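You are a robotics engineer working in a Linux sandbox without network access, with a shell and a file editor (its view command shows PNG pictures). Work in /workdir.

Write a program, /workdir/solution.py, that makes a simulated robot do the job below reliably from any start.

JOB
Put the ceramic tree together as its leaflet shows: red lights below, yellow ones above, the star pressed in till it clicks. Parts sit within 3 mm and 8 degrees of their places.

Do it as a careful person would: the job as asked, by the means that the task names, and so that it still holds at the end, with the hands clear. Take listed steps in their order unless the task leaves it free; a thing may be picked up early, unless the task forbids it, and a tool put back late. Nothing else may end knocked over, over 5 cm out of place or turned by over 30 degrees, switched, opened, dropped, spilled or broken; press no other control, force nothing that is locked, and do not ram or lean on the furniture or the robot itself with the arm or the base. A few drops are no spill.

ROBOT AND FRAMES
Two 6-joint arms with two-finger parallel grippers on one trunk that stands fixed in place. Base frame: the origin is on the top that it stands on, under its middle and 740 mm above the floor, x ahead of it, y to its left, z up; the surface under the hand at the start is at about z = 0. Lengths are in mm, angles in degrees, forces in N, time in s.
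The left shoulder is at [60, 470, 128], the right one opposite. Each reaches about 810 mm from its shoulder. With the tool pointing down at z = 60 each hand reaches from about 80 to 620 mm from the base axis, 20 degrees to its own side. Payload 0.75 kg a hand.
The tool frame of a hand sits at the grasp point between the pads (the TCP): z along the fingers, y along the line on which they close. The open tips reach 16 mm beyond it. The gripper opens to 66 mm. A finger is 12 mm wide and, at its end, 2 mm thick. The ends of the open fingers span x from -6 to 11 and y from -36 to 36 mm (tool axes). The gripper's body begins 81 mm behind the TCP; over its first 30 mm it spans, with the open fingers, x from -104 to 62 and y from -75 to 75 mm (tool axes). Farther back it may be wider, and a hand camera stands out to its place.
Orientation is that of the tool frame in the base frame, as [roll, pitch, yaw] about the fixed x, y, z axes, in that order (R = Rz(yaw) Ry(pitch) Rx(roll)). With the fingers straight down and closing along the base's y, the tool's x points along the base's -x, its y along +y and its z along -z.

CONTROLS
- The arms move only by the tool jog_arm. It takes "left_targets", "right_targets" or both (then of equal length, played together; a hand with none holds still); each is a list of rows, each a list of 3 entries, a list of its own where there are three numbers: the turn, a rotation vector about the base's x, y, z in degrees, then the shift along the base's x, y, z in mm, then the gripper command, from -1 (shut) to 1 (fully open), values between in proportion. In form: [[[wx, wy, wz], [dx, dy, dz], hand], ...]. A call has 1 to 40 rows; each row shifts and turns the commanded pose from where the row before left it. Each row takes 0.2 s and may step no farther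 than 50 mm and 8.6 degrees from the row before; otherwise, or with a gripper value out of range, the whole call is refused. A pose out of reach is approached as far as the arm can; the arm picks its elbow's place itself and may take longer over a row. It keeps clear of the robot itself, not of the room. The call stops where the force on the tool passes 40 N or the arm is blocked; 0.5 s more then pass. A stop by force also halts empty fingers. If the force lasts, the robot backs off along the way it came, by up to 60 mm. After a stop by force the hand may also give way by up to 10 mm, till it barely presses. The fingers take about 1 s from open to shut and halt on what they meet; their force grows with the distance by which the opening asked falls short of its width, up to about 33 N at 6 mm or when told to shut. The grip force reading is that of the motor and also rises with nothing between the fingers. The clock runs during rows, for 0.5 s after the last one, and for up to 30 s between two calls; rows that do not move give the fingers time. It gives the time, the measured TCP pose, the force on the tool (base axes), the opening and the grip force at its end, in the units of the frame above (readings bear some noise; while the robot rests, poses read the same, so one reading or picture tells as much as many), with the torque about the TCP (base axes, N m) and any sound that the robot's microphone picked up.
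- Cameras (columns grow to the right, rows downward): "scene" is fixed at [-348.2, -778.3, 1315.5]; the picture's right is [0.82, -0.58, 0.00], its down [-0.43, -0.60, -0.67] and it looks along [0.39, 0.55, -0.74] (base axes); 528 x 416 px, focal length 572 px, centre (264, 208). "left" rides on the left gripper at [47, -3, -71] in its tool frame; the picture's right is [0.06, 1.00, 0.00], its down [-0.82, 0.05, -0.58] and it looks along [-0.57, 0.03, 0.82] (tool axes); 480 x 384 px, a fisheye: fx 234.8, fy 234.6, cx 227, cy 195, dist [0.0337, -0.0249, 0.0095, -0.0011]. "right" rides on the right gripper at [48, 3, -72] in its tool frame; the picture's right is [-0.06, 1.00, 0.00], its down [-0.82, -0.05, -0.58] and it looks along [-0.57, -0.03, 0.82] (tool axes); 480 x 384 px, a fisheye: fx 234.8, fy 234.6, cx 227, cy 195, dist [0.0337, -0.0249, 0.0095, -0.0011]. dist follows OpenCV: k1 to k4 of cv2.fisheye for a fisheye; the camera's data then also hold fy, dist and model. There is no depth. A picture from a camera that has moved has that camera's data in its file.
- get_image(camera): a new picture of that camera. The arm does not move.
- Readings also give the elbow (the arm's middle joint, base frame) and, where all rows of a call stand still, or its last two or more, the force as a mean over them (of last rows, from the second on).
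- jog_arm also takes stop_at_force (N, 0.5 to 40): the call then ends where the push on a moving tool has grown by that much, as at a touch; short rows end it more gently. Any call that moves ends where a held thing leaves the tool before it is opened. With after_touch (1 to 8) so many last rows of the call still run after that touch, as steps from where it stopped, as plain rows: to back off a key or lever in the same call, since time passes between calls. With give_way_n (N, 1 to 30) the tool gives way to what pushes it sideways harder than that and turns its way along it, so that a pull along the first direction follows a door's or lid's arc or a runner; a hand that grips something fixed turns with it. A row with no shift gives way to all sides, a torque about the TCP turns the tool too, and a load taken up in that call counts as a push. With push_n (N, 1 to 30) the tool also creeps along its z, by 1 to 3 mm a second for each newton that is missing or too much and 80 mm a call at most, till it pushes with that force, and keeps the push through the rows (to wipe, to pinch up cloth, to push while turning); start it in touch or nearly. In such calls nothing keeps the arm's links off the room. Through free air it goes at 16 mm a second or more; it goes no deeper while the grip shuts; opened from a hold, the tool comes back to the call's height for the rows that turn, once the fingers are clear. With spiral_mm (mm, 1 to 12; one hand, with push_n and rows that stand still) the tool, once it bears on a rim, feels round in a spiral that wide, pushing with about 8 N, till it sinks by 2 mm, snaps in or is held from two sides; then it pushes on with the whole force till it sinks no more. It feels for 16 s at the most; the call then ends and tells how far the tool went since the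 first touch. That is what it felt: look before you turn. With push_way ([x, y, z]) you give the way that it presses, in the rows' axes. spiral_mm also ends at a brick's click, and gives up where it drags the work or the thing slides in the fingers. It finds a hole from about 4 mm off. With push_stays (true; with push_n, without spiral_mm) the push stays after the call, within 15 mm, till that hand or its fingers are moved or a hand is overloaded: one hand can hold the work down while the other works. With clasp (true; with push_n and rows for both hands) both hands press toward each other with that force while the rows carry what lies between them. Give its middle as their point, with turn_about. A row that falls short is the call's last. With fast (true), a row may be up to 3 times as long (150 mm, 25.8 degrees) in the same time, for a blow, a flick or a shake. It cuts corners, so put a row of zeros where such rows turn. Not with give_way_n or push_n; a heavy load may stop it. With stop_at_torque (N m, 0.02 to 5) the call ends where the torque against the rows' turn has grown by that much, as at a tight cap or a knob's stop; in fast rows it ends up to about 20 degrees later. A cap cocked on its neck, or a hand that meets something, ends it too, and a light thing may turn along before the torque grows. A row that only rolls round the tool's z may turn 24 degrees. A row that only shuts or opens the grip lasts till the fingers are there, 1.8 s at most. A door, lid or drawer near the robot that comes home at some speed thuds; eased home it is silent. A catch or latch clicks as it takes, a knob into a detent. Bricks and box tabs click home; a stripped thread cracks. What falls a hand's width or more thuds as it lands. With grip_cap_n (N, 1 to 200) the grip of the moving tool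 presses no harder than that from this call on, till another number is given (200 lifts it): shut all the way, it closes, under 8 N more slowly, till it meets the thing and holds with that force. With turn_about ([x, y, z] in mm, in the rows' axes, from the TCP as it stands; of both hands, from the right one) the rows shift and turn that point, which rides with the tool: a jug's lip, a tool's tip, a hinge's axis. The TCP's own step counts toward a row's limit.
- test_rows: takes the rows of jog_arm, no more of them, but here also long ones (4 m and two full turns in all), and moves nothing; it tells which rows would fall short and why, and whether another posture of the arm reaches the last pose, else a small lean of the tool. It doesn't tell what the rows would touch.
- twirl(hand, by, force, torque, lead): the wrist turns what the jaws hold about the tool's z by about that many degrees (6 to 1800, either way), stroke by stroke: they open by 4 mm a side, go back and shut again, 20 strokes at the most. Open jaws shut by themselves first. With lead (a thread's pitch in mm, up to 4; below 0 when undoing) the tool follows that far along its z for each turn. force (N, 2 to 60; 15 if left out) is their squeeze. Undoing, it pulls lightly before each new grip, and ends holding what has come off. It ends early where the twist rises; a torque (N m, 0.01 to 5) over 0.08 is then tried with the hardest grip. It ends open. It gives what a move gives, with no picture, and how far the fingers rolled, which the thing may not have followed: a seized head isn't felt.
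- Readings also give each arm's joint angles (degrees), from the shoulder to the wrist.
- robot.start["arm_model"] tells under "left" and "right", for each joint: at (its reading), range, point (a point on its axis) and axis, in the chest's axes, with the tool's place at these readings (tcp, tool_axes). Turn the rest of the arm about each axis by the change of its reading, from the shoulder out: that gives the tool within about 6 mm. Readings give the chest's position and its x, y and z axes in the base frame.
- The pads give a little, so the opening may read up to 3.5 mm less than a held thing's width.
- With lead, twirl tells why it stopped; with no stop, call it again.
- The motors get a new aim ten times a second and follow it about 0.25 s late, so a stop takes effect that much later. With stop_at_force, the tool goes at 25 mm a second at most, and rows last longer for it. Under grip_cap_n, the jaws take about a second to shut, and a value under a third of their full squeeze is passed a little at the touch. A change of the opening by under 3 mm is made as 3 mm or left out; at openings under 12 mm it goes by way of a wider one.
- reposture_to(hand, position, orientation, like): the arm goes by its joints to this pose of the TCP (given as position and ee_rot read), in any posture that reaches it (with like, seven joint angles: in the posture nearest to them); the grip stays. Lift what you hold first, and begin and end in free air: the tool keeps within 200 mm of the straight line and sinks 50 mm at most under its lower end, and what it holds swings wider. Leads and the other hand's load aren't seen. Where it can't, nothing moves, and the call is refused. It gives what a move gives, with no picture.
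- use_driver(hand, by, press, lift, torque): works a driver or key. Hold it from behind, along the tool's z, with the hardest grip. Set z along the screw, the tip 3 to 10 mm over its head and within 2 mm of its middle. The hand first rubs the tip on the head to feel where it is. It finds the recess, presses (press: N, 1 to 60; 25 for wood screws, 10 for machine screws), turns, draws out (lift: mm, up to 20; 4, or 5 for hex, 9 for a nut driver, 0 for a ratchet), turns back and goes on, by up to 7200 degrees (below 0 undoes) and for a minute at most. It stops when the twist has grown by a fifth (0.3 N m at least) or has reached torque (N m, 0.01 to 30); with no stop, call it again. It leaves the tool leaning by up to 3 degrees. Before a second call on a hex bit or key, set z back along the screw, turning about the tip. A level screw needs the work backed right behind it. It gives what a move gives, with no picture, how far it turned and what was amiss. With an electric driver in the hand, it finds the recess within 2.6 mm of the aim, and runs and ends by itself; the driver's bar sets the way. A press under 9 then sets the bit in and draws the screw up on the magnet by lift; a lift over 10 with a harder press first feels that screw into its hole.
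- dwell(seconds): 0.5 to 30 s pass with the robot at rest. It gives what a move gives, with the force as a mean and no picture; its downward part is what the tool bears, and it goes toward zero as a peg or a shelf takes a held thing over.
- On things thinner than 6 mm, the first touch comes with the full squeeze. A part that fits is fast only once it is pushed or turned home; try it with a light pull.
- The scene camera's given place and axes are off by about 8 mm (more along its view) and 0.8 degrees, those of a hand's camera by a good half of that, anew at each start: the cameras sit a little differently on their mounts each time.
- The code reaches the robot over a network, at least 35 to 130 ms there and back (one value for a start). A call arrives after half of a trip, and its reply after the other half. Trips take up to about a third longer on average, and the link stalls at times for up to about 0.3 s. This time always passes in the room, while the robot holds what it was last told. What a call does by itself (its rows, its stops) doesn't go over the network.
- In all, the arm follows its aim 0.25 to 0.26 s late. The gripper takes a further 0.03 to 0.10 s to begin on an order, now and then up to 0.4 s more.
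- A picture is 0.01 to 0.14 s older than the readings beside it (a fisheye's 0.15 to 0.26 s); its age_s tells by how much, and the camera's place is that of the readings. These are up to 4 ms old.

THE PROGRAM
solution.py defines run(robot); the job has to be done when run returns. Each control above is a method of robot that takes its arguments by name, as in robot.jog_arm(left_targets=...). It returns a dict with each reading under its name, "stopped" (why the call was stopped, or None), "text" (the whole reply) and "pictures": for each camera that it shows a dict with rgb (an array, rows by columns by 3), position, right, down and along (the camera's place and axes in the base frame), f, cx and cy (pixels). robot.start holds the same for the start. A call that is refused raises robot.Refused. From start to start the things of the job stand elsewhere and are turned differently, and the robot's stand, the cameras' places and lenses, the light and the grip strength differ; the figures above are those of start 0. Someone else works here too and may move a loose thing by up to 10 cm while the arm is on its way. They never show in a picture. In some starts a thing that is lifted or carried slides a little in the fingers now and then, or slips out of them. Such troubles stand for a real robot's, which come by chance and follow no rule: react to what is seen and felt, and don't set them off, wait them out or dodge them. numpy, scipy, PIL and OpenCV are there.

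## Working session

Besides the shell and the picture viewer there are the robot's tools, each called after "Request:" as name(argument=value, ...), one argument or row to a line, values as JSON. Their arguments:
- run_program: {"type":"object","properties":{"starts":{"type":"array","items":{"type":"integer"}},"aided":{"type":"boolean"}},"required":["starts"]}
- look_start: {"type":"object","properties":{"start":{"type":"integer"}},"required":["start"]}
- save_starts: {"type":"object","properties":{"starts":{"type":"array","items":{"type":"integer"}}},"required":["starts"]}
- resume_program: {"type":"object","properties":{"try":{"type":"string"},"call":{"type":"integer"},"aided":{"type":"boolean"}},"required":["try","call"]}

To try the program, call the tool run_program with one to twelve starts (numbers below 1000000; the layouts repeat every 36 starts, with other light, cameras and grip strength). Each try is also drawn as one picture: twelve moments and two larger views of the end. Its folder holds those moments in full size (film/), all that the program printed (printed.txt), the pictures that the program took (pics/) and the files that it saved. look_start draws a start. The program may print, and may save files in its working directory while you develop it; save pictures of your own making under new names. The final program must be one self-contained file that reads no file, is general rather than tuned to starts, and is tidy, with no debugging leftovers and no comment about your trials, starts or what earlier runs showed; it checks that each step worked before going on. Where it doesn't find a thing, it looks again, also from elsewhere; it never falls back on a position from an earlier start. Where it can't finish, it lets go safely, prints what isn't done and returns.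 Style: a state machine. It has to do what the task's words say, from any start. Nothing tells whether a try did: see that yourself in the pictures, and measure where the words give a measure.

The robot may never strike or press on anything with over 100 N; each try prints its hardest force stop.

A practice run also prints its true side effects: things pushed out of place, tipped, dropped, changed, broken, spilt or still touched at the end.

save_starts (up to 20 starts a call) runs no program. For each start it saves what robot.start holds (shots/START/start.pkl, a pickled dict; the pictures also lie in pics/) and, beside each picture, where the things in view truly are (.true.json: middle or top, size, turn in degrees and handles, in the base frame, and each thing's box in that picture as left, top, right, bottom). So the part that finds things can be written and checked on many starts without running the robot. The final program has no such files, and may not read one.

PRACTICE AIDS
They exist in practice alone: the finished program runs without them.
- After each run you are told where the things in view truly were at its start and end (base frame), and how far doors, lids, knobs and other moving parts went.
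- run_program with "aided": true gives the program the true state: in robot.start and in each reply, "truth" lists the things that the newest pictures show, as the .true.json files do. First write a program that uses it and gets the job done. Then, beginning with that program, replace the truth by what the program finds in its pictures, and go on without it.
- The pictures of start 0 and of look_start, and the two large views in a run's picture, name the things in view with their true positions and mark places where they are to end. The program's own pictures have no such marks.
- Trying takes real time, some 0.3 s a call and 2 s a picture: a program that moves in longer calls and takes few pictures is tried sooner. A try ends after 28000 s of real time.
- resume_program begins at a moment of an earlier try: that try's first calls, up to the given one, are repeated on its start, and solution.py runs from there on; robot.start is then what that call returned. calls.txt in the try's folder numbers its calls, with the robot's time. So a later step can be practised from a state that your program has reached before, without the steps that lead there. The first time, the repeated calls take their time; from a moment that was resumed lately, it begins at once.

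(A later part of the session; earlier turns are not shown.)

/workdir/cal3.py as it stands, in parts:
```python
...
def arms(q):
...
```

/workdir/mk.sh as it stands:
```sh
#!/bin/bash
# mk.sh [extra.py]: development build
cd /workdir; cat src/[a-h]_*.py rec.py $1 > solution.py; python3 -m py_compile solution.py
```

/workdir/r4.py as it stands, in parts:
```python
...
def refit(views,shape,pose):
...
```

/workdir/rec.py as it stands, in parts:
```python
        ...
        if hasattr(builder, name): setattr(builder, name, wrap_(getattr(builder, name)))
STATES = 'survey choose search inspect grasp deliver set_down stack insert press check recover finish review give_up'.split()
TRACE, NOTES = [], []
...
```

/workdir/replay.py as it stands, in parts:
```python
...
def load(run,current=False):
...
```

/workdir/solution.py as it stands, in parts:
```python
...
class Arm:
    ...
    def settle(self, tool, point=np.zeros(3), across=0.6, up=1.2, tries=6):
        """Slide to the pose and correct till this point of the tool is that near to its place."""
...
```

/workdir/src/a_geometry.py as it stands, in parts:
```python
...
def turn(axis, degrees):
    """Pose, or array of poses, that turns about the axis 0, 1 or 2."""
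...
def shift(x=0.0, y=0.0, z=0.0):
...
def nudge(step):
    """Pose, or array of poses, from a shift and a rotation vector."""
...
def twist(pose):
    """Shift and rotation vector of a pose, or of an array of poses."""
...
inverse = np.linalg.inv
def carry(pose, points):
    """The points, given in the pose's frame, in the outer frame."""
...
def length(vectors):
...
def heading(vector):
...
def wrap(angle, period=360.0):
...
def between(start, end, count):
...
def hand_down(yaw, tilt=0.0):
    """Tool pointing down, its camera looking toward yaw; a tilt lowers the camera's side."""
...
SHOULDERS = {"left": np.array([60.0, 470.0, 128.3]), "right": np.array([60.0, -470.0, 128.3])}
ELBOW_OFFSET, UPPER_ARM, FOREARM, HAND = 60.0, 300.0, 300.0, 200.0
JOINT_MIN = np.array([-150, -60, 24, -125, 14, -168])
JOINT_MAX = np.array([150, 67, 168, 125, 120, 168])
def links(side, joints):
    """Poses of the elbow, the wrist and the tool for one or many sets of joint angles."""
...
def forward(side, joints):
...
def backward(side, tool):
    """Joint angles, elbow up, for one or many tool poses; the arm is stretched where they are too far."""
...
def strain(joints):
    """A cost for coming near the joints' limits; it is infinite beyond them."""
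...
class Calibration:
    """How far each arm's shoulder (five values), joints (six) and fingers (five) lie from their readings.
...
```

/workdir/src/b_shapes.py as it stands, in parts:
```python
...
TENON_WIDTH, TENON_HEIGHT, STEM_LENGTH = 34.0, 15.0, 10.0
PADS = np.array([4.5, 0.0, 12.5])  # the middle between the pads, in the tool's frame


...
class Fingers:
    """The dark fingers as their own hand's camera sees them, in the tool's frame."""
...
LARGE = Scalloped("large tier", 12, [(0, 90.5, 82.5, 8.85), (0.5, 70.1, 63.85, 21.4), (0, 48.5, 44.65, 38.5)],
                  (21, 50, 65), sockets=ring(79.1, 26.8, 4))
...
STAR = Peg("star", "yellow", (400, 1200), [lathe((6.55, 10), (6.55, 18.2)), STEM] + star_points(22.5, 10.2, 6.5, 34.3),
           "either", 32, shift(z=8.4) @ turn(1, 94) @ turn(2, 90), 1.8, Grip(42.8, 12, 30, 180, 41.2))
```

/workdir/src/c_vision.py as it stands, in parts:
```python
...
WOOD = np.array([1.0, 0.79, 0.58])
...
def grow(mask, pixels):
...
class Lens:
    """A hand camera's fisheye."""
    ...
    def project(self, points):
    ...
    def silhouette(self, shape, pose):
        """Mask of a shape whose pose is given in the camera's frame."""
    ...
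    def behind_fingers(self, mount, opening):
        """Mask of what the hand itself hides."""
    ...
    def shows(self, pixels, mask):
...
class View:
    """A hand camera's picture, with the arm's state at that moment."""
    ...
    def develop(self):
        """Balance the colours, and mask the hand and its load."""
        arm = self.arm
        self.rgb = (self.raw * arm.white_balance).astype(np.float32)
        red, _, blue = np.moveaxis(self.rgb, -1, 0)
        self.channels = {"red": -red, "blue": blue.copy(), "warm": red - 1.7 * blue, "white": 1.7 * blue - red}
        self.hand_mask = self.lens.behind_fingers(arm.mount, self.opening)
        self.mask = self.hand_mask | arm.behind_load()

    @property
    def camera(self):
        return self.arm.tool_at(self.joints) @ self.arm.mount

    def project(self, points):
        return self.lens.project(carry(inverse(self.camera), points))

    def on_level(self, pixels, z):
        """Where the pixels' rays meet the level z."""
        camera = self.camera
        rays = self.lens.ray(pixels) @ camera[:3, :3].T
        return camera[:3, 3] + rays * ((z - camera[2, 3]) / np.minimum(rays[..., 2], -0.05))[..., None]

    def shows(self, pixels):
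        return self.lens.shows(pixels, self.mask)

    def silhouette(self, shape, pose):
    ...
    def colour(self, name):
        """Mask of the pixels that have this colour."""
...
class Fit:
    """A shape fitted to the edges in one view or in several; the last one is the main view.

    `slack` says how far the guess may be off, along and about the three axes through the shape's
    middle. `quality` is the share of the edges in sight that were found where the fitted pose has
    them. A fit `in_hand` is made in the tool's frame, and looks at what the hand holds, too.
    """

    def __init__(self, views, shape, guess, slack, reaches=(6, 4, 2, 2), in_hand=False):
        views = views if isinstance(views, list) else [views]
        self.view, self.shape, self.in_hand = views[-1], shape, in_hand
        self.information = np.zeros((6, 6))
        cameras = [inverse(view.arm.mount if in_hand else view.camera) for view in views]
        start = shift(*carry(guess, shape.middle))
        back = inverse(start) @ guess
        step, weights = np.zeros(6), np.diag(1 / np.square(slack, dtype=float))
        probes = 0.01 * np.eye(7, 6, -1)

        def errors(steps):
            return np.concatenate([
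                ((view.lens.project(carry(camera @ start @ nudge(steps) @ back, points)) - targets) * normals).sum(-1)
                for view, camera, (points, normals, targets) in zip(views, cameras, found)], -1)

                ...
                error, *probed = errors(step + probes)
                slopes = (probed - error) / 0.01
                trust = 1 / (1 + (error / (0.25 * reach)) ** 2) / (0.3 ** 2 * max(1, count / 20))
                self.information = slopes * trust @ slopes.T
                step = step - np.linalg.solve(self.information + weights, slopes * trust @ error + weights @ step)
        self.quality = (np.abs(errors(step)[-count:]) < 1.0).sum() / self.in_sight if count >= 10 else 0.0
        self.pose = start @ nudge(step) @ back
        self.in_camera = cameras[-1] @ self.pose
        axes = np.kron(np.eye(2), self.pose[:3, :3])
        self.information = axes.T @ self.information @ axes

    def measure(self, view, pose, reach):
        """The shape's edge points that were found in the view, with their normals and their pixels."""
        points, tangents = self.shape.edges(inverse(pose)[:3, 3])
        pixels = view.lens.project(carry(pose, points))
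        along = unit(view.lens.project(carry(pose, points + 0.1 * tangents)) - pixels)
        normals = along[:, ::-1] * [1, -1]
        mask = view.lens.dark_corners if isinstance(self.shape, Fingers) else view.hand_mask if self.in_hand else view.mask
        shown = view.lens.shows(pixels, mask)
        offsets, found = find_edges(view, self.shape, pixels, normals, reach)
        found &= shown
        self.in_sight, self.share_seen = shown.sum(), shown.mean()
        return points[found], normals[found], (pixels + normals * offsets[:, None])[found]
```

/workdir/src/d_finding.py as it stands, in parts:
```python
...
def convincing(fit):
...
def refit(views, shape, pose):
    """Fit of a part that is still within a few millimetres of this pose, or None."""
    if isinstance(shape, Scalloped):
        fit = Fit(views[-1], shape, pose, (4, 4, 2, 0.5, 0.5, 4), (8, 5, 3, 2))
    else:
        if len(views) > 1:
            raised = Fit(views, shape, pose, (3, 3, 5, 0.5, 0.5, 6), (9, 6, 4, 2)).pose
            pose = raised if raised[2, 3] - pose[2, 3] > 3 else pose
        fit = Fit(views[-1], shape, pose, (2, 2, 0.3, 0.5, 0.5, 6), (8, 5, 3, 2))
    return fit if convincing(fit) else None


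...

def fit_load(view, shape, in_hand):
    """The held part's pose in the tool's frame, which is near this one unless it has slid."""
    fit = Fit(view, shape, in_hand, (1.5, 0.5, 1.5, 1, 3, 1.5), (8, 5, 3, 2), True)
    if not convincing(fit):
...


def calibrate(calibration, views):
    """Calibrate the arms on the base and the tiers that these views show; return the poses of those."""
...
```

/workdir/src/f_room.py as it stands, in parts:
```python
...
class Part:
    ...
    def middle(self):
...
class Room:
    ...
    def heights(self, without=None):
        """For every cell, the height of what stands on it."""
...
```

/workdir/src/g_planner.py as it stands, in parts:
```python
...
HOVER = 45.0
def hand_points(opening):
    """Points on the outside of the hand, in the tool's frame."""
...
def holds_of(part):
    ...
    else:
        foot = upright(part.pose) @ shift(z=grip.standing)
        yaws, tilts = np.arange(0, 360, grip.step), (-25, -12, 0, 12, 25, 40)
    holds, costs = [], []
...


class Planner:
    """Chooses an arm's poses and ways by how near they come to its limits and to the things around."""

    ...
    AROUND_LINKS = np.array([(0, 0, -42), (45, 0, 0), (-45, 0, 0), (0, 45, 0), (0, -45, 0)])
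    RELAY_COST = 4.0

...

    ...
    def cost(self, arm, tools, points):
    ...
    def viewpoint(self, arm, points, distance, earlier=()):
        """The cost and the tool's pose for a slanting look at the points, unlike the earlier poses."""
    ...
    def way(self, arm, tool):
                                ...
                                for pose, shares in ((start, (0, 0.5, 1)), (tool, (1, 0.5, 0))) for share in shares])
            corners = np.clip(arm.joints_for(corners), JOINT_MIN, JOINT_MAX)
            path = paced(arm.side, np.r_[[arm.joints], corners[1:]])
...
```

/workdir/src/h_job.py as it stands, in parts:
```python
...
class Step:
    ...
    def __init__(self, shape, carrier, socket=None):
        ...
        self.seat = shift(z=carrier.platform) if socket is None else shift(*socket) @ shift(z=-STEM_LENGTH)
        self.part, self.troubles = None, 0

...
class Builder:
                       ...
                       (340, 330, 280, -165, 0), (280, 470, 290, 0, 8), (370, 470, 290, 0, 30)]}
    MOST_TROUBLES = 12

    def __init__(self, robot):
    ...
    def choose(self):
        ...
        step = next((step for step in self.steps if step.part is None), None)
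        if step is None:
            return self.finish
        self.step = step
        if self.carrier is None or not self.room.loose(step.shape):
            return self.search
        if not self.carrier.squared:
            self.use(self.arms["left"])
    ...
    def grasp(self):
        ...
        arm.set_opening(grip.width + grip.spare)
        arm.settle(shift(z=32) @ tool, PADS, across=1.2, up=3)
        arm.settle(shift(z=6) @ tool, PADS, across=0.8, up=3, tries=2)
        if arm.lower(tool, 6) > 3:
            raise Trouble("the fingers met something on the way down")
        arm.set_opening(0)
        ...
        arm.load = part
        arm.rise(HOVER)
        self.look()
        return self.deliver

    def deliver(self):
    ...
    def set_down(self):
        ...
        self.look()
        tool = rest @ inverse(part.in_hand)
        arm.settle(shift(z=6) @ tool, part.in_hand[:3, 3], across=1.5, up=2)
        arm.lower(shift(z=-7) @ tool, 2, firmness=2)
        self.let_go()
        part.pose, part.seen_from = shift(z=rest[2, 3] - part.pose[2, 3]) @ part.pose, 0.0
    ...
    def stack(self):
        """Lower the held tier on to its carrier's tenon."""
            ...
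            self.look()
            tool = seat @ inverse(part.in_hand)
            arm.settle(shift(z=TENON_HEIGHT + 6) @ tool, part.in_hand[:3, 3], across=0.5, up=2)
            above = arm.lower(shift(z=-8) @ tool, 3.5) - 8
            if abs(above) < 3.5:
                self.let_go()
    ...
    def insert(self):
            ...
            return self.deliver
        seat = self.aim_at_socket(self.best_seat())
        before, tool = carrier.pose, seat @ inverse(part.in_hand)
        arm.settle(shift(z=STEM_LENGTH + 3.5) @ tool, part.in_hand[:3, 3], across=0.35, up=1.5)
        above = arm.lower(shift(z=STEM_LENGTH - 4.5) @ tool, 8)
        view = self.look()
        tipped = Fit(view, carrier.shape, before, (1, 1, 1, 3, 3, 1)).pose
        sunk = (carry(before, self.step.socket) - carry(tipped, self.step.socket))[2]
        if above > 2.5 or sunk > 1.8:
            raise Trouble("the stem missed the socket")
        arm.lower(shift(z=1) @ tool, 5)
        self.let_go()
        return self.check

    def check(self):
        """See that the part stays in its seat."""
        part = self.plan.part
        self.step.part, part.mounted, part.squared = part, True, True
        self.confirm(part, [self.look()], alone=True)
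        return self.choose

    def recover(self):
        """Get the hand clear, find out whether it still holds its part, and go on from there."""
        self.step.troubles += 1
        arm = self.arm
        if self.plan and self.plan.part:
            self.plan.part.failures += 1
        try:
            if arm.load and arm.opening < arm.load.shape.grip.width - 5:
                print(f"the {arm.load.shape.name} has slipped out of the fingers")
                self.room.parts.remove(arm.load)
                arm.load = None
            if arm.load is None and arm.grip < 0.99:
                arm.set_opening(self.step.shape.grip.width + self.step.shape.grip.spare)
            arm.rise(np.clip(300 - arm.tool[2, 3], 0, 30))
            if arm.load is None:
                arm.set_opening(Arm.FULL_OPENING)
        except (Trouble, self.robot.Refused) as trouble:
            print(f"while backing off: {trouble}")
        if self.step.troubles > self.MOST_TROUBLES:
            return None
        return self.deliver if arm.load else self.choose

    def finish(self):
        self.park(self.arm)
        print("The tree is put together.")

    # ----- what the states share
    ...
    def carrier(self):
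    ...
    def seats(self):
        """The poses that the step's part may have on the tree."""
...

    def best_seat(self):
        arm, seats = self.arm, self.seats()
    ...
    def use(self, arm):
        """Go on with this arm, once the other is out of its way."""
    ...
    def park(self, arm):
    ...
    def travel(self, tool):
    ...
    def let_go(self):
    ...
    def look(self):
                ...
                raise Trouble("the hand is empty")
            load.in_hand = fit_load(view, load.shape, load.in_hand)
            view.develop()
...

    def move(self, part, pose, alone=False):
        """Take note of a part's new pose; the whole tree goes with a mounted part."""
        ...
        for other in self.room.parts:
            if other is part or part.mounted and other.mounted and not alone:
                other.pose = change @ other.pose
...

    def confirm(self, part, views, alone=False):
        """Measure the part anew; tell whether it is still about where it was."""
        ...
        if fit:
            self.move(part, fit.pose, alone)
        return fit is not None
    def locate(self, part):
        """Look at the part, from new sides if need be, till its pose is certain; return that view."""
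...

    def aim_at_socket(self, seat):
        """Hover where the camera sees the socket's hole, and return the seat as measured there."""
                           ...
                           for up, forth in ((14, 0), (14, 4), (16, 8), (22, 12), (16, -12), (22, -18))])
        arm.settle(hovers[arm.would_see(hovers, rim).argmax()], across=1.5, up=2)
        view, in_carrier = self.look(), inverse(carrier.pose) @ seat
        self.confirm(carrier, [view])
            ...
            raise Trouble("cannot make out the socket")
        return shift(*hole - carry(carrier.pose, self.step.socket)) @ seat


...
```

```bash
cd /workdir && cp -r src src_v1 && python3 - <<'E'
import re
def sub(f,a,b,n=1):
    s=open(f).read(); assert s.count(a)>=1,(f,a); open(f,'w').write(s.replace(a,b) if n==0 else s.replace(a,b,n))
sub('src/a_geometry.py','[-150, -60, 24, -125, 14, -168]','[-150, -60, 30, -125, 14, -168]')
# Fit: mask and axes instead of in_hand
f='src/c_vision.py'
sub(f,'''    `slack` says how far the guess may be off, along and about the three axes through the shape's
    middle. `quality` is the share of the edges in sight that were found where the fitted pose has
    them. A fit `in_hand` is made in the tool's frame, and looks at what the hand holds, too.
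    """

    def __init__(self, views, shape, guess, slack, reaches=(6, 4, 2, 2), in_hand=False):
        views = views if isinstance(views, list) else [views]
        self.view, self.shape, self.in_hand = views[-1], shape, in_hand
        self.information = np.zeros((6, 6))
        cameras = [inverse(view.arm.mount if in_hand else view.camera) for view in views]
        start = shift(*carry(guess, shape.middle))
''','''    `slack` says how far the guess may be off, along and about three axes through the shape's middle:
    the base's, turned by `yaw`. `mask` is what counts as hidden, if not the hand and its load.
    `quality` is the share of the edges in sight that were found where the fitted pose has them.
    """

    def __init__(self, views, shape, guess, slack, reaches=(8, 5, 3, 2), mask=None, yaw=0.0):
        views = views if isinstance(views, list) else [views]
        self.view, self.shape, self.mask = views[-1], shape, mask
        self.information = np.zeros((6, 6))
        cameras = [inverse(view.camera) for view in views]
        start = shift(*carry(guess, shape.middle)) @ turn(2, yaw)
''')
sub(f,'''        axes = np.kron(np.eye(2), self.pose[:3, :3])
''','''        axes = np.kron(np.eye(2), (nudge(step) @ back)[:3, :3])
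''')
sub(f,'''        mask = view.lens.dark_corners if isinstance(self.shape, Fingers) else view.hand_mask if self.in_hand else view.mask
        shown = view.lens.shows(pixels, mask)
''','''        shown = view.lens.shows(pixels, view.mask if self.mask is None else self.mask)
''')
sub(f,'''    @property
    def camera(self):
        return self.arm.tool_at(self.joints) @ self.arm.mount
''','''    @property
    def tool(self):
        return self.arm.tool_at(self.joints)

    @property
    def camera(self):
        return self.tool @ self.arm.mount
''')
f='src/d_finding.py'
sub(f,'(4, 4, 2, 0.5, 0.5, 4), (8, 5, 3, 2))','(4, 4, 2, 0.5, 0.5, 4))')
sub(f,'(2, 2, 0.3, 0.5, 0.5, 6), (8, 5, 3, 2))','(2, 2, 0.3, 0.5, 0.5, 6))')
s=open(f).read(); a=s.index('def fit_load'); b=s.index('def calibrate')
s=s[:a]+'''def fit_load(view, shape, in_hand, just_taken):
    """The held part's pose in the tool's frame, which is about this one unless it has slid.

    One picture hardly tells how far off the part is. So it is taken to keep the height and the lean
    that it had when it was gripped, and to leave them only by sliding down or by swinging.
    """
    tool, before = view.tool, view.tool @ in_hand
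    options = dict(mask=view.hand_mask, yaw=heading(tool[:, 1]) - 90)
    fit = Fit(view, shape, before, (1.5, 0.7, 0.3, 1.5, 0.5, 2.5), **options)
    moved = length(carry(fit.pose - before, shape.middle))
    if not convincing(fit) or moved > (3.0 if just_taken else 0.4):
        slid = [shift(z=-drop) @ tool @ shift(*PADS) @ turn(1, swing) @ shift(*-PADS) @ in_hand
                for drop in (0, 4, 8) for swing in (0, -8, 8, -16, 16)]
        fits = [Fit(view, shape, guess, (0.7, 0.7, 3, 1.5, 3, 2.5), **options) for guess in slid]
        best = max(fit.quality for fit in fits)
        fit = next(fit for fit in fits if fit.quality > best - 0.04)
    elif not just_taken:
        return in_hand
    return inverse(tool) @ fit.pose if fit.quality > 0.5 else in_hand


def socket_sunk(view, shape, pose, socket):
    """How far this socket lies below its place, as it does where a push on its rim tips the tier."""
    outward = turn(2, heading(socket))
    hinge = pose @ outward @ shift(TENON_WIDTH / 2 + 8)
    fits = [Fit(view, shape, hinge @ turn(1, angle) @ inverse(hinge) @ pose, (1, 1, 1, 3, 3, 1), (6, 4, 2, 2))
            for angle in (0, 3, 6, 10)]
    fit = max(fits, key=lambda fit: fit.quality)
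    return carry(pose - fit.pose, socket)[2] if fit.quality > 0.5 else np.inf


def colour_share(view, shape, pose):
    """The share of a peg's top that has the peg's colour in the view; 0 where the hand hides it."""
    outline = grow(view.silhouette(shape, pose), -1)
    return (outline & view.colour(shape.colour)).sum() / max((outline & ~view.mask).sum(), 0.5 * outline.sum(), 1)


'''+s[b:]
open(f,'w').write(s)
E
cat > src/e_arm.py <<'E'


# --------------------------------------------------------------------------------------- arm

class Trouble(Exception):
    """A step has not gone as planned."""


def read_pose(reply, side):
    pose = shift(*reply[side + "_position"])
    pose[:3, :3] = Rotation.from_euler("xyz", reply[side + "_ee_rot"], degrees=True).as_matrix()
    return pose


def paced(side, corners):
    """Joint angles, one set for each row, along the straight legs between these sets; slow at both ends."""
    dense = np.concatenate([between(a, b, 12) for a, b in zip(corners, corners[1:])])
    tools = forward(side, dense)
    strides = np.c_[length(np.diff(tools[:, :3, 3], axis=0)) / 28,
                    length(twist(tools[1:] @ inverse(tools[:-1]))[:, 3:]) / 5.5, np.abs(np.diff(dense, axis=0)) / 6]
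    progress = np.r_[0, np.cumsum(strides.max(1) + 1e-9)]
    times = np.linspace(0, 1, int(1.6 * progress[-1]) + 2)[1:]
    marks = progress[-1] * (times - 0.6 * np.sin(2 * np.pi * times) / (2 * np.pi))
    return np.stack([np.interp(marks, progress, angles) for angles in dense.T], -1)


class Arm:
    """One arm with its gripper and its camera.

    Friction lets each joint rest anywhere in a band about its aim, and the arm's weight draws the
    shoulder's band aside. `aim` is the reckoned aim of the joints; every reading corrects it.
    """

    PLAY = np.array([0.11, 0.65, 0.33, 0.11, 0.09, 0.17])
    SHOULDER_JOINT = np.eye(6)[1]
    TRIAL_SHIFTS = np.mgrid[-3:4, -3:4, -3:4].reshape(3, -1).T
    FULL_OPENING = 66.0

    def __init__(self, robot, side, calibration):
        self.robot, self.side, self.calibration = robot, side, calibration
        self.load, self.grip, self.clicks = None, 1.0, 0
        self.take_reading(robot.start)
        self.aim = self.joints + self.band(self.joints)[0]
        picture = robot.start["pictures"][side]
        camera = shift(*picture["position"])
        camera[:3, :3] = Rotation.from_matrix(np.c_[picture["right"], picture["down"], picture["along"]]).as_matrix()
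        self.lens, self.white_balance = Lens(picture), np.ones(3)
        self.mount = inverse(read_pose(robot.start, side)) @ camera

    def take_reading(self, reply):
        self.joints = backward(self.side, read_pose(reply, self.side))
        self.opening = reply[self.side + "_opening"]
        self.clicks += "click" in reply.get("text", "")

    def tool_at(self, joints):
        return self.calibration.tool_at(self.side, joints)

    def joints_for(self, tool):
        return self.calibration.joints_for(self.side, tool)

    @property
    def tool(self):
        return self.tool_at(self.joints)

    # ----- the camera

    def look(self):
        return View(self, self.robot.get_image(camera=self.side)["pictures"][self.side]["rgb"])

    def adjust_camera(self, views):
        """Find the camera's true seat from the fingers in these views, and its colour cast from the table."""
        wood = np.concatenate([view.raw[:150][~view.mask[:150]] for view in views]) + 1.0
        wood = wood[wood[:, 0] > 60]
        blueness = wood[:, 2] / wood[:, 0]
        self.white_balance = 180 * WOOD / np.median(wood[blueness < np.percentile(blueness, 70)], 0)
        fits = [Fit(view, Fingers(view.opening), view.tool, (4, 4, 6, 0.4, 0.4, 0.4), (24, 16, 10, 6, 3, 2),
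                    self.lens.dark_corners) for view in views]
        self.mount = inverse(max(fits, key=lambda fit: fit.quality).in_camera)
        for view in views:
            view.develop()

    def behind_load(self):
        """Mask of what the load hides from the camera."""
        if self.load is None:
            return np.zeros(self.lens.size, bool)
        return grow(self.lens.silhouette(self.load.shape, inverse(self.mount) @ self.load.in_hand), 3)

    def would_see(self, tools, points):
        """The share of the points that the camera has in free sight from each of these tool poses."""
        pixels = self.lens.project(carry(inverse(tools @ self.mount), points))
        return self.lens.shows(pixels, self.lens.behind_fingers(self.mount, self.opening) | self.behind_load()).mean(-1)

    # ----- the joints

    def band(self, joints):
        """How far each joint's aim lies ahead of it on average, and by how much it may differ from that."""
        reach = length((links(self.side, joints)[1][:3, 3] - SHOULDERS[self.side])[:2])
        return (self.SHOULDER_JOINT * (0.95 - reach / 267),
                self.PLAY + self.SHOULDER_JOINT * (max(reach, 270) - 400) / 870)

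    def outcome(self, joints, aims):
        """Where the joints come to rest for one aim, or for each of several that lie close together."""
        ahead, play = self.band(aims.reshape(-1, 6)[0])
        return np.clip(joints, aims - ahead - play, aims - ahead + play)

    def jog(self, rows, rest):
        reply = self.robot.jog_arm(**{self.side + "_targets": rows + [[[0, 0, 0], [0, 0, 0], self.grip]] * rest})
        self.take_reading(reply)
        if reply["stopped"]:
            self.aim = self.joints
            raise Trouble(f"the {self.side} arm stopped: {reply['stopped']}")

    def send(self, commands, trust=0.5):
        """Give one row for each commanded pose; `trust` is how far a short move's reading corrects the aim."""
        for first in range(0, len(commands), 38):
            start, expected, command, rows = self.joints, self.joints, forward(self.side, self.aim), []
            for wanted in commands[first:first + 38]:
                spin, move = twist(wanted @ inverse(command))[3:].round(1), (wanted - command)[:3, 3].round(1)
                rows.append([spin.tolist(), move.tolist(), self.grip])
                command = np.c_[(nudge(np.r_[0, 0, 0, spin]) @ command)[:, :3], command[:, 3] + np.r_[move, 0]]
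                expected = self.outcome(expected, backward(self.side, command))
            self.jog(rows, min(len(rows), 2))
            weight = np.minimum(trust * (1 + np.abs(self.joints - start) / 5), 1)
            self.aim = backward(self.side, command) + weight * (self.joints - expected)

    def set_opening(self, width):
        self.grip = float(np.clip(2 * width / self.FULL_OPENING - 1, -1, 1))
        self.jog([], 3)

    def follow(self, path):
        """Move through these joint angles, one set for each row, making up for the joints' play."""
        ahead, play = self.band(self.joints)
        edge, passed, aims = np.clip((self.aim - self.joints - ahead) / play, -1, 1), self.joints, []
        for joints in path:
            moving = np.abs(joints - passed) > 0.04
            edge, passed = np.where(moving, np.sign(joints - passed), edge), np.where(moving, joints, passed)
            ahead, play = self.band(joints)
            aims.append(joints + ahead + edge * play)
        self.send(forward(self.side, aims))

    def slide(self, tool):
        """Move the tool straight to this pose."""
        start = self.tool
        gap = twist(inverse(start) @ tool)
        corners = self.joints_for(start @ nudge(between(np.zeros(6), gap, 2 + int(length(gap[:3]) / 15))))
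        self.follow(paced(self.side, np.clip(corners, JOINT_MIN - 4, JOINT_MAX + 4)))

    def rise(self, height):
        self.slide(shift(z=height) @ self.tool)

    def step_to(self, place, point, trust=0.5):
        """Bring this point of the tool to a near place by a plain shift, which the arm follows best."""
        command = forward(self.side, self.aim)
        best = wanted = place - carry(self.tool_at(self.outcome(self.joints, self.aim)), point)
        for pitch in (2, 0.6, 0.2):
            shifts = best + pitch * self.TRIAL_SHIFTS
            commands = command + nudge(np.c_[shifts, 0 * shifts]) - np.eye(4)
            reached = carry(self.tool_at(self.outcome(self.joints, backward(self.side, commands))), [point])[:, 0]
            costs = length((reached - place) * [1, 1, 0.5]) ** 2 + 0.01 * length(shifts - wanted) ** 2
            best = shifts[costs.argmin()]
        self.send([shift(*best) @ command], trust)

    def approach(self, tool, point, heights, across):
        """Come down to the pose by way of these heights, till this point of the tool is that near to its place."""
        self.slide(shift(z=heights[0]) @ tool)
        place = carry(tool, point)
        for height in (*heights[1:], 0):
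            self.step_to(place + (0, 0, height), point)
        for _ in range(4):
            if length((carry(self.tool, point) - place)[:2]) < across:
                return
            self.step_to(place, point)
        gap = length(carry(self.tool, point) - place)
        if gap > across + 3:
            raise Trouble(f"the {self.side} arm falls short by {gap:.0f} mm")

    def lower(self, tool, point, stride, firmness):
        """Step down to the pose, or till the hand is held up by `firmness` mm; tell how far it stays above."""
        place = carry(tool, point)
        aim = above = (carry(self.tool, point) - place)[2]
        while above > 0.7 and above - aim < firmness:
            aim = max(aim - stride, 0) if aim > 0.5 else aim - min(stride, 1.5)
            self.step_to(place + (0, 0, aim), point, trust=0)
            above = (carry(self.tool, point) - place)[2]
        if above - aim > 2.5:
            self.send([shift(z=above - aim - 1) @ forward(self.side, self.aim)], trust=0)
        return above
E
python3 - <<'E'
def sub(f,a,b,n=1):
    s=open(f).read(); assert s.count(a)>=1,(f,a); open(f,'w').write(s.replace(a,b) if n==0 else s.replace(a,b,n))
f='/workdir/src/g_planner.py'
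sub(f,'(-25, -12, 0, 12, 25, 40)','(-25, -12, 0, 12, 20, 30, 40)')
sub(f,'RELAY_COST = 4.0','RELAY_COST = 6.0')
sub(f,'corners = np.clip(arm.joints_for(corners), JOINT_MIN, JOINT_MAX)','''corners = arm.joints_for(corners)
            corners[1:-1] = np.clip(corners[1:-1], JOINT_MIN + 6, JOINT_MAX - 6)
            corners = np.clip(corners, JOINT_MIN, JOINT_MAX)''')
E
python3 plan36.py 0 3 8 9 21 26 22 33
```

```text
0 l0 r0 r0 r40/3 r30/4 m30 y30 y12/4 y30/4 y30/10 s0 sR15 4s
3 l0 r12 r30/3 r12/4 rR30/5 mR30 yR40/3 y30/3 y30/5 y25/30 s0 sR30 4s
8 l0 r0 r20 r40/3 r12/16 m20 y0/4 y30 y40/3 yR40/7 s0 sR30 4s
9 l0 r0 r20 r20/3 r0 mR40 y12/6 y12/6 y40/66 - s0 sR15/8 3s
21 l0 r12 r0 r12 rR0/3 m12 y30/4 y30/5 y30/5 yR30/5 s0 sR15/16 2s
26 l0 rR0 r0 r0 rR12 mR30 y12/4 y30/4 y30/3 y25/22 s0 s15 3s
22 l0 r0 r12 r12 r20/9 mR40 y30/4 yR30/3 y12/8 - s0 s15 5s
33 l0 r20 r40/3 r12/5 [l0/18] r50/8 m12 y30 y30 y20/7 - s0 sR15 4s
```

```bash
cd /workdir && python3 - <<'E'
f='/workdir/src/h_job.py'
s=open(f).read()
def sub(a,b):
    global s
    assert s.count(a)==1,(s.count(a),a); s=s.replace(a,b)
def block(start,end,new):
    global s
    a=s.index(start); b=s.index(end,a); s=s[:a]+new+s[b:]
sub('self.part, self.troubles = None, 0','self.part, self.troubles, self.misses = None, 0, 0')
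sub('''    MOST_TROUBLES = 12
''','''    RETRY_SHIFTS = (0.0, 0.8, -0.8, 0.0, 1.7, -1.7)
    MOST_TROUBLES = 12
''')
sub('''        if step is None:
            return self.finish
''','''        if step is None:
            return self.press
''')
sub('''        arm.settle(shift(z=32) @ tool, PADS, across=1.2, up=3)
        arm.settle(shift(z=6) @ tool, PADS, across=0.8, up=3, tries=2)
        if arm.lower(tool, 6) > 3:
''','''        arm.approach(shift(z=28) @ tool, PADS, (5,), across=1.5)
        arm.approach(shift(z=4) @ tool, PADS, (8, 4), across=1.0)
        if arm.lower(tool, PADS, stride=5, firmness=5) > 3:
''')
sub('''        arm.rise(HOVER)
        self.look()
        return self.deliver
''','''        arm.rise(HOVER)
        self.look(just_taken=True)
        return self.deliver
''')
sub('''        tool = rest @ inverse(part.in_hand)
        arm.settle(shift(z=6) @ tool, part.in_hand[:3, 3], across=1.5, up=2)
        arm.lower(shift(z=-7) @ tool, 2, firmness=2)
''','''        tool, foot = rest @ inverse(part.in_hand), part.in_hand[:3, 3]
        arm.approach(shift(z=4) @ tool, foot, (8, 4), across=2)
        arm.lower(shift(z=-8) @ tool, foot, stride=2, firmness=2.5)
''')
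sub('''            tool = seat @ inverse(part.in_hand)
            arm.settle(shift(z=TENON_HEIGHT + 6) @ tool, part.in_hand[:3, 3], across=0.5, up=2)
            above = arm.lower(shift(z=-8) @ tool, 3.5) - 8
''','''            tool, foot = seat @ inverse(part.in_hand), part.in_hand[:3, 3]
            arm.approach(shift(z=TENON_HEIGHT + 3) @ tool, foot, (9, 5, 2), across=0.6)
            above = arm.lower(shift(z=-6) @ tool, foot, stride=4, firmness=4) - 6
''')
block('''        seat = self.aim_at_socket(self.best_seat())''','''    def recover(self):''','''        seat = self.aim_at_socket(self.best_seat())
        tool, tip = seat @ inverse(part.in_hand), part.in_hand[:3, 3]
        arm.approach(shift(z=STEM_LENGTH + 2) @ tool, tip, (9, 6, 3.5, 1.5), across=0.45)
        for depth in (4, 8):
            arm.lower(shift(z=STEM_LENGTH - depth) @ tool, tip, stride=8, firmness=3)
            view = self.look()
            above = (arm.tool @ part.in_hand - seat)[2, 3]
            sunk = socket_sunk(view, carrier.shape, carrier.pose, self.step.socket)
            NOTES.append(f'[above {above:.1f} sunk {sunk:.1f}]')
            if sunk > 0.4 * depth or above + sunk > STEM_LENGTH - 0.5 * depth:
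                self.step.misses += 1
                raise Trouble("the stem missed the socket")
        self.let_go()
        return self.check

    def check(self):
        """See that the part stays in its seat."""
        part, view = self.plan.part, self.look()
        if isinstance(part.shape, Peg):
            part.pose = self.nearest_seat(part.pose)
            NOTES.append(f'[share {colour_share(view, part.shape, part.pose):.2f}]')
            if not self.sees_in_place([part], view):
                self.room.parts.remove(part)
                raise Trouble("it has not stayed in its socket")
        elif not self.confirm(part, [view]):
            self.locate(part)
        gap = twist(inverse(self.nearest_seat(part.pose)) @ part.pose)
        NOTES.append(f'[gap {gap.round(1)}]')
        if part.shape.grip.step == 90 and (length(gap[:3]) > 6 or length(gap[3:]) > 8):
            raise Trouble("it is not in its seat")
        self.step.part, part.mounted, part.squared = part, True, True
        return self.choose

    def press(self):
        """Press the star home, with a fingertip on each of its upper arms, till it clicks."""
        star, planner = self.step.part, Planner(self.room, without=self.step.part)
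        self.locate(self.carrier)
        tilts = np.tile((0, 12, 25), 2)
        tools = star.pose @ shift(z=STAR_SHOULDER) @ hand_down(np.repeat((90, 270), 3), tilts) @ shift(*-FINGERTIPS)
        costs = {arm: planner.cost(arm, tools, hand_points(20)) + strain(arm.joints_for(shift(z=25) @ tools))
                 + (tilts / 15) ** 2 + (arm is not self.arm) for arm in self.arms.values()}
        arm = self.use(min(costs, key=lambda arm: costs[arm].min()))
        hold = inverse(star.pose) @ tools[costs[arm].argmin()]
        self.travel(shift(z=40) @ star.pose @ hold)
        fit = refit([self.look()], STAR, star.pose)
        NOTES.append(f'[star fit {fit and (fit.pose - star.pose)[:3, 3].round(1)} cost {costs[arm].min():.1f}]')
        tool = (fit.pose if fit else star.pose) @ hold
        arm.set_opening(20)
        arm.approach(shift(z=20) @ tool, FINGERTIPS, (5,), across=1.2)
        arm.approach(shift(z=5) @ tool, FINGERTIPS, (5,), across=0.8)
        clicks = arm.clicks
        for depth in np.arange(-2, 13, 1.5):
            arm.step_to(carry(tool, FINGERTIPS) - (0, 0, depth), FINGERTIPS, trust=0)
            NOTES.append(f'\\n   {depth} {(carry(arm.tool, FINGERTIPS) - carry(tool, FINGERTIPS)).round(1)} {self.robot.log[-1][2][arm.side + "_wrist_force"]}')
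            if arm.clicks > clicks:
                break
        arm.rise(40)
        arm.set_opening(Arm.FULL_OPENING)
        if arm.clicks == clicks:
            print("the star has not clicked")
        return self.review

    def review(self):
        """Look the tree over once more, and take up again any step whose peg is gone."""
        pegs = [step.part for step in self.steps if isinstance(step.shape, Peg)]
        self.locate(self.room.part(LARGE))
        if self.sees_in_place(pegs, self.look()):
            return self.finish
        for step in self.steps:
            if step.part in pegs:
                self.room.parts.remove(step.part)
                step.part = None
        return self.choose

''')
sub('''        if self.step.troubles > self.MOST_TROUBLES:
            return None
        return self.deliver if arm.load else self.choose

    def finish(self):
        self.park(self.arm)
        print("The tree is put together.")
''','''        if self.step.troubles > self.MOST_TROUBLES + 3:
            return self.report
        if self.step.troubles > self.MOST_TROUBLES:
            return self.set_down if arm.load else self.finish
        return self.deliver if arm.load else self.choose

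    def finish(self):
        self.park(self.arm)
        return self.report

    def report(self):
        missing = [step.shape.name for step in self.steps if step.part is None]
        print(f"Not in place: {', '.join(missing)}." if missing else "The tree is put together.")
''')
sub('''        self.step = step
        if self.carrier''','''        self.step = step
        if step.troubles > self.MOST_TROUBLES:
            return self.finish
        if self.carrier''')
sub('''    def best_seat(self):''','''    def nearest_seat(self, pose):
        return min(self.seats(), key=lambda seat: abs(wrap(heading(seat[:, 0]) - heading(pose[:, 0]))))

    def best_seat(self):''')
sub('''    def look(self):''','''    def look(self, just_taken=False):''')
sub('fit_load(view, load.shape, load.in_hand)','fit_load(view, load.shape, load.in_hand, just_taken)')
sub('''    def move(self, part, pose, alone=False):''','''    def move(self, part, pose):''')
sub(''' and other.mounted and not alone:''',''' and other.mounted:''')
sub('def confirm(self, part, views, alone=False):','def confirm(self, part, views):')
sub('self.move(part, fit.pose, alone)','self.move(part, fit.pose)')
sub('''    def aim_at_socket(self, seat):''','''    def sees_in_place(self, pegs, view):
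        """Strike from the list the pegs that show in their sockets, in this view or in further ones."""
        earlier = [view.tool]
        while True:
            pegs[:] = [peg for peg in pegs if colour_share(view, peg.shape, peg.pose) < 0.5]
            if not pegs or len(earlier) > 5:
                return not pegs
            points = carry(pegs[0].pose, pegs[0].shape.pieces[0][::8])
            earlier.append(Planner(self.room).viewpoint(self.arm, points, 190, earlier)[1])
            self.travel(earlier[-1])
            view = self.look()

    def aim_at_socket(self, seat):''')
sub('''        arm.settle(hovers[arm.would_see(hovers, rim).argmax()], across=1.5, up=2)
''','''        arm.approach(hovers[arm.would_see(hovers, rim).argmax()], part.in_hand[:3, 3], (4,), across=1.5)
''')
sub('''        return shift(*hole - carry(carrier.pose, self.step.socket)) @ seat
''','''        retry = self.RETRY_SHIFTS[self.step.misses % len(self.RETRY_SHIFTS)]
        NOTES.append(f'[hole {(hole - carry(carrier.pose, self.step.socket)).round(1)[:2]} {contrast:.2f}]')
        return shift(*hole - carry(carrier.pose, self.step.socket)) @ shift(*retry * ahead) @ seat
''')
open(f,'w').write(s)
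f='/workdir/src/b_shapes.py'
s=open(f).read()
sub('''PADS = np.array([4.5, 0.0, 12.5])  # the middle between the pads, in the tool's frame
''','''STAR_SHOULDER = 42.0  # height of the upper edges of the star's side points
PADS, FINGERTIPS = np.array([(4.5, 0.0, 12.5), (4.2, 0.0, 16.3)])  # their middles, in the tool's frame
''')
open(f,'w').write(s)
E
sed -i "s/review give_up/review/" rec.py; ./mk.sh; cat > fake1.py <<'E'
"""dry test of Arm with a simple play model"""
from dev import *
class R:
    Refused=ValueError
    def __init__(s):
        s.start=pickle.load(open('shots/0/start.pkl','rb')); s.C=read_pose(s.start,'left'); s.q=backward('left',s.C); s.rng=np.random.default_rng(0); s.n=0
    def jog_arm(s,left_targets):
        s.n+=1
        for w,d,g in left_targets:
            assert length(np.array(w))<=8.6 and length(np.array(d))<=50,(w,d)
            if not(any(w) or any(d)): continue
            s.C=np.c_[(nudge(np.r_[0,0,0,w])@s.C)[:,:3],s.C[:,3]+np.r_[d,0]]; C=s.C.copy(); C[:3,3]+=s.rng.normal(0,.3,3)
            if any(w): C[:3,:3]=nudge(np.r_[0,0,0,s.rng.normal(0,.12,3)])[:3,:3]@C[:3,:3]
            c=backward('left',C); r=length((links('left',c)[1][:3,3]-SHOULDERS['left'])[:2]); e=np.eye(6)[1]
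            a=e*(-.7-.7*(r-400)/200)+[0,0,.1,0,0,0]; h=np.array([.13,.55,.38,.1,.1,.15])+e*.2*(r-400)/200; s.q=np.clip(s.q,c-a-h,c-a+h)
        M=forward('left',s.q); return {'left_position':M[:3,3].round(1),'left_ee_rot':Rotation.from_matrix(M[:3,:3]).as_euler('xyz',degrees=True).round(1),'left_opening':66,'stopped':None,'text':''}
import time
r=R(); arm=Arm(r,'left',Calibration()); rng=np.random.default_rng(1); out=[]; t0=time.time()
while len(out)<60:
    T=shift(rng.uniform(150,450),rng.uniform(-50,400),rng.uniform(30,150))@hand_down(rng.uniform(-120,20),rng.choice([0,12,30]))
    if not np.isfinite(strain(arm.joints_for(np.array([T,shift(z=50)@T])))).all(): continue
    arm.follow(paced('left',np.array([arm.joints,arm.joints_for(shift(z=50)@T)]))); e0=length((arm.tool-shift(z=50)@T)[:3,3]); n=r.n; p=np.array([4,0,28.])
    arm.approach(shift(z=14)@T,p,(4,),1.5); arm.approach(shift(z=2)@T,p,(9,6,3.5,1.5),.45); e1=carry(arm.tool,p)-carry(T,p); n1=r.n-n
    ab=arm.lower(shift(z=-4)@T,p,8,3); e2=carry(arm.tool,p)-carry(T,p); out.append((e0,n1,length(e1[:2]),e1[2],length(e2[:2]),ab,r.n-n-n1))
out=np.array(out); print(out.mean(0),out.std(0),out.max(0),out.min(0),time.time()-t0,sep='\n')
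E
python3 fake1.py
```

```text
[ 1.51  7.48  0.29  2.03  0.33 -0.07  1.07]
[0.82 1.06 0.14 0.37 0.22 0.49 0.25]
[ 4.18 11.    0.9   2.94  1.02  0.7   2.  ]
[ 0.31  7.    0.06  1.15  0.03 -1.36  1.  ]
1.7725675106048584
```

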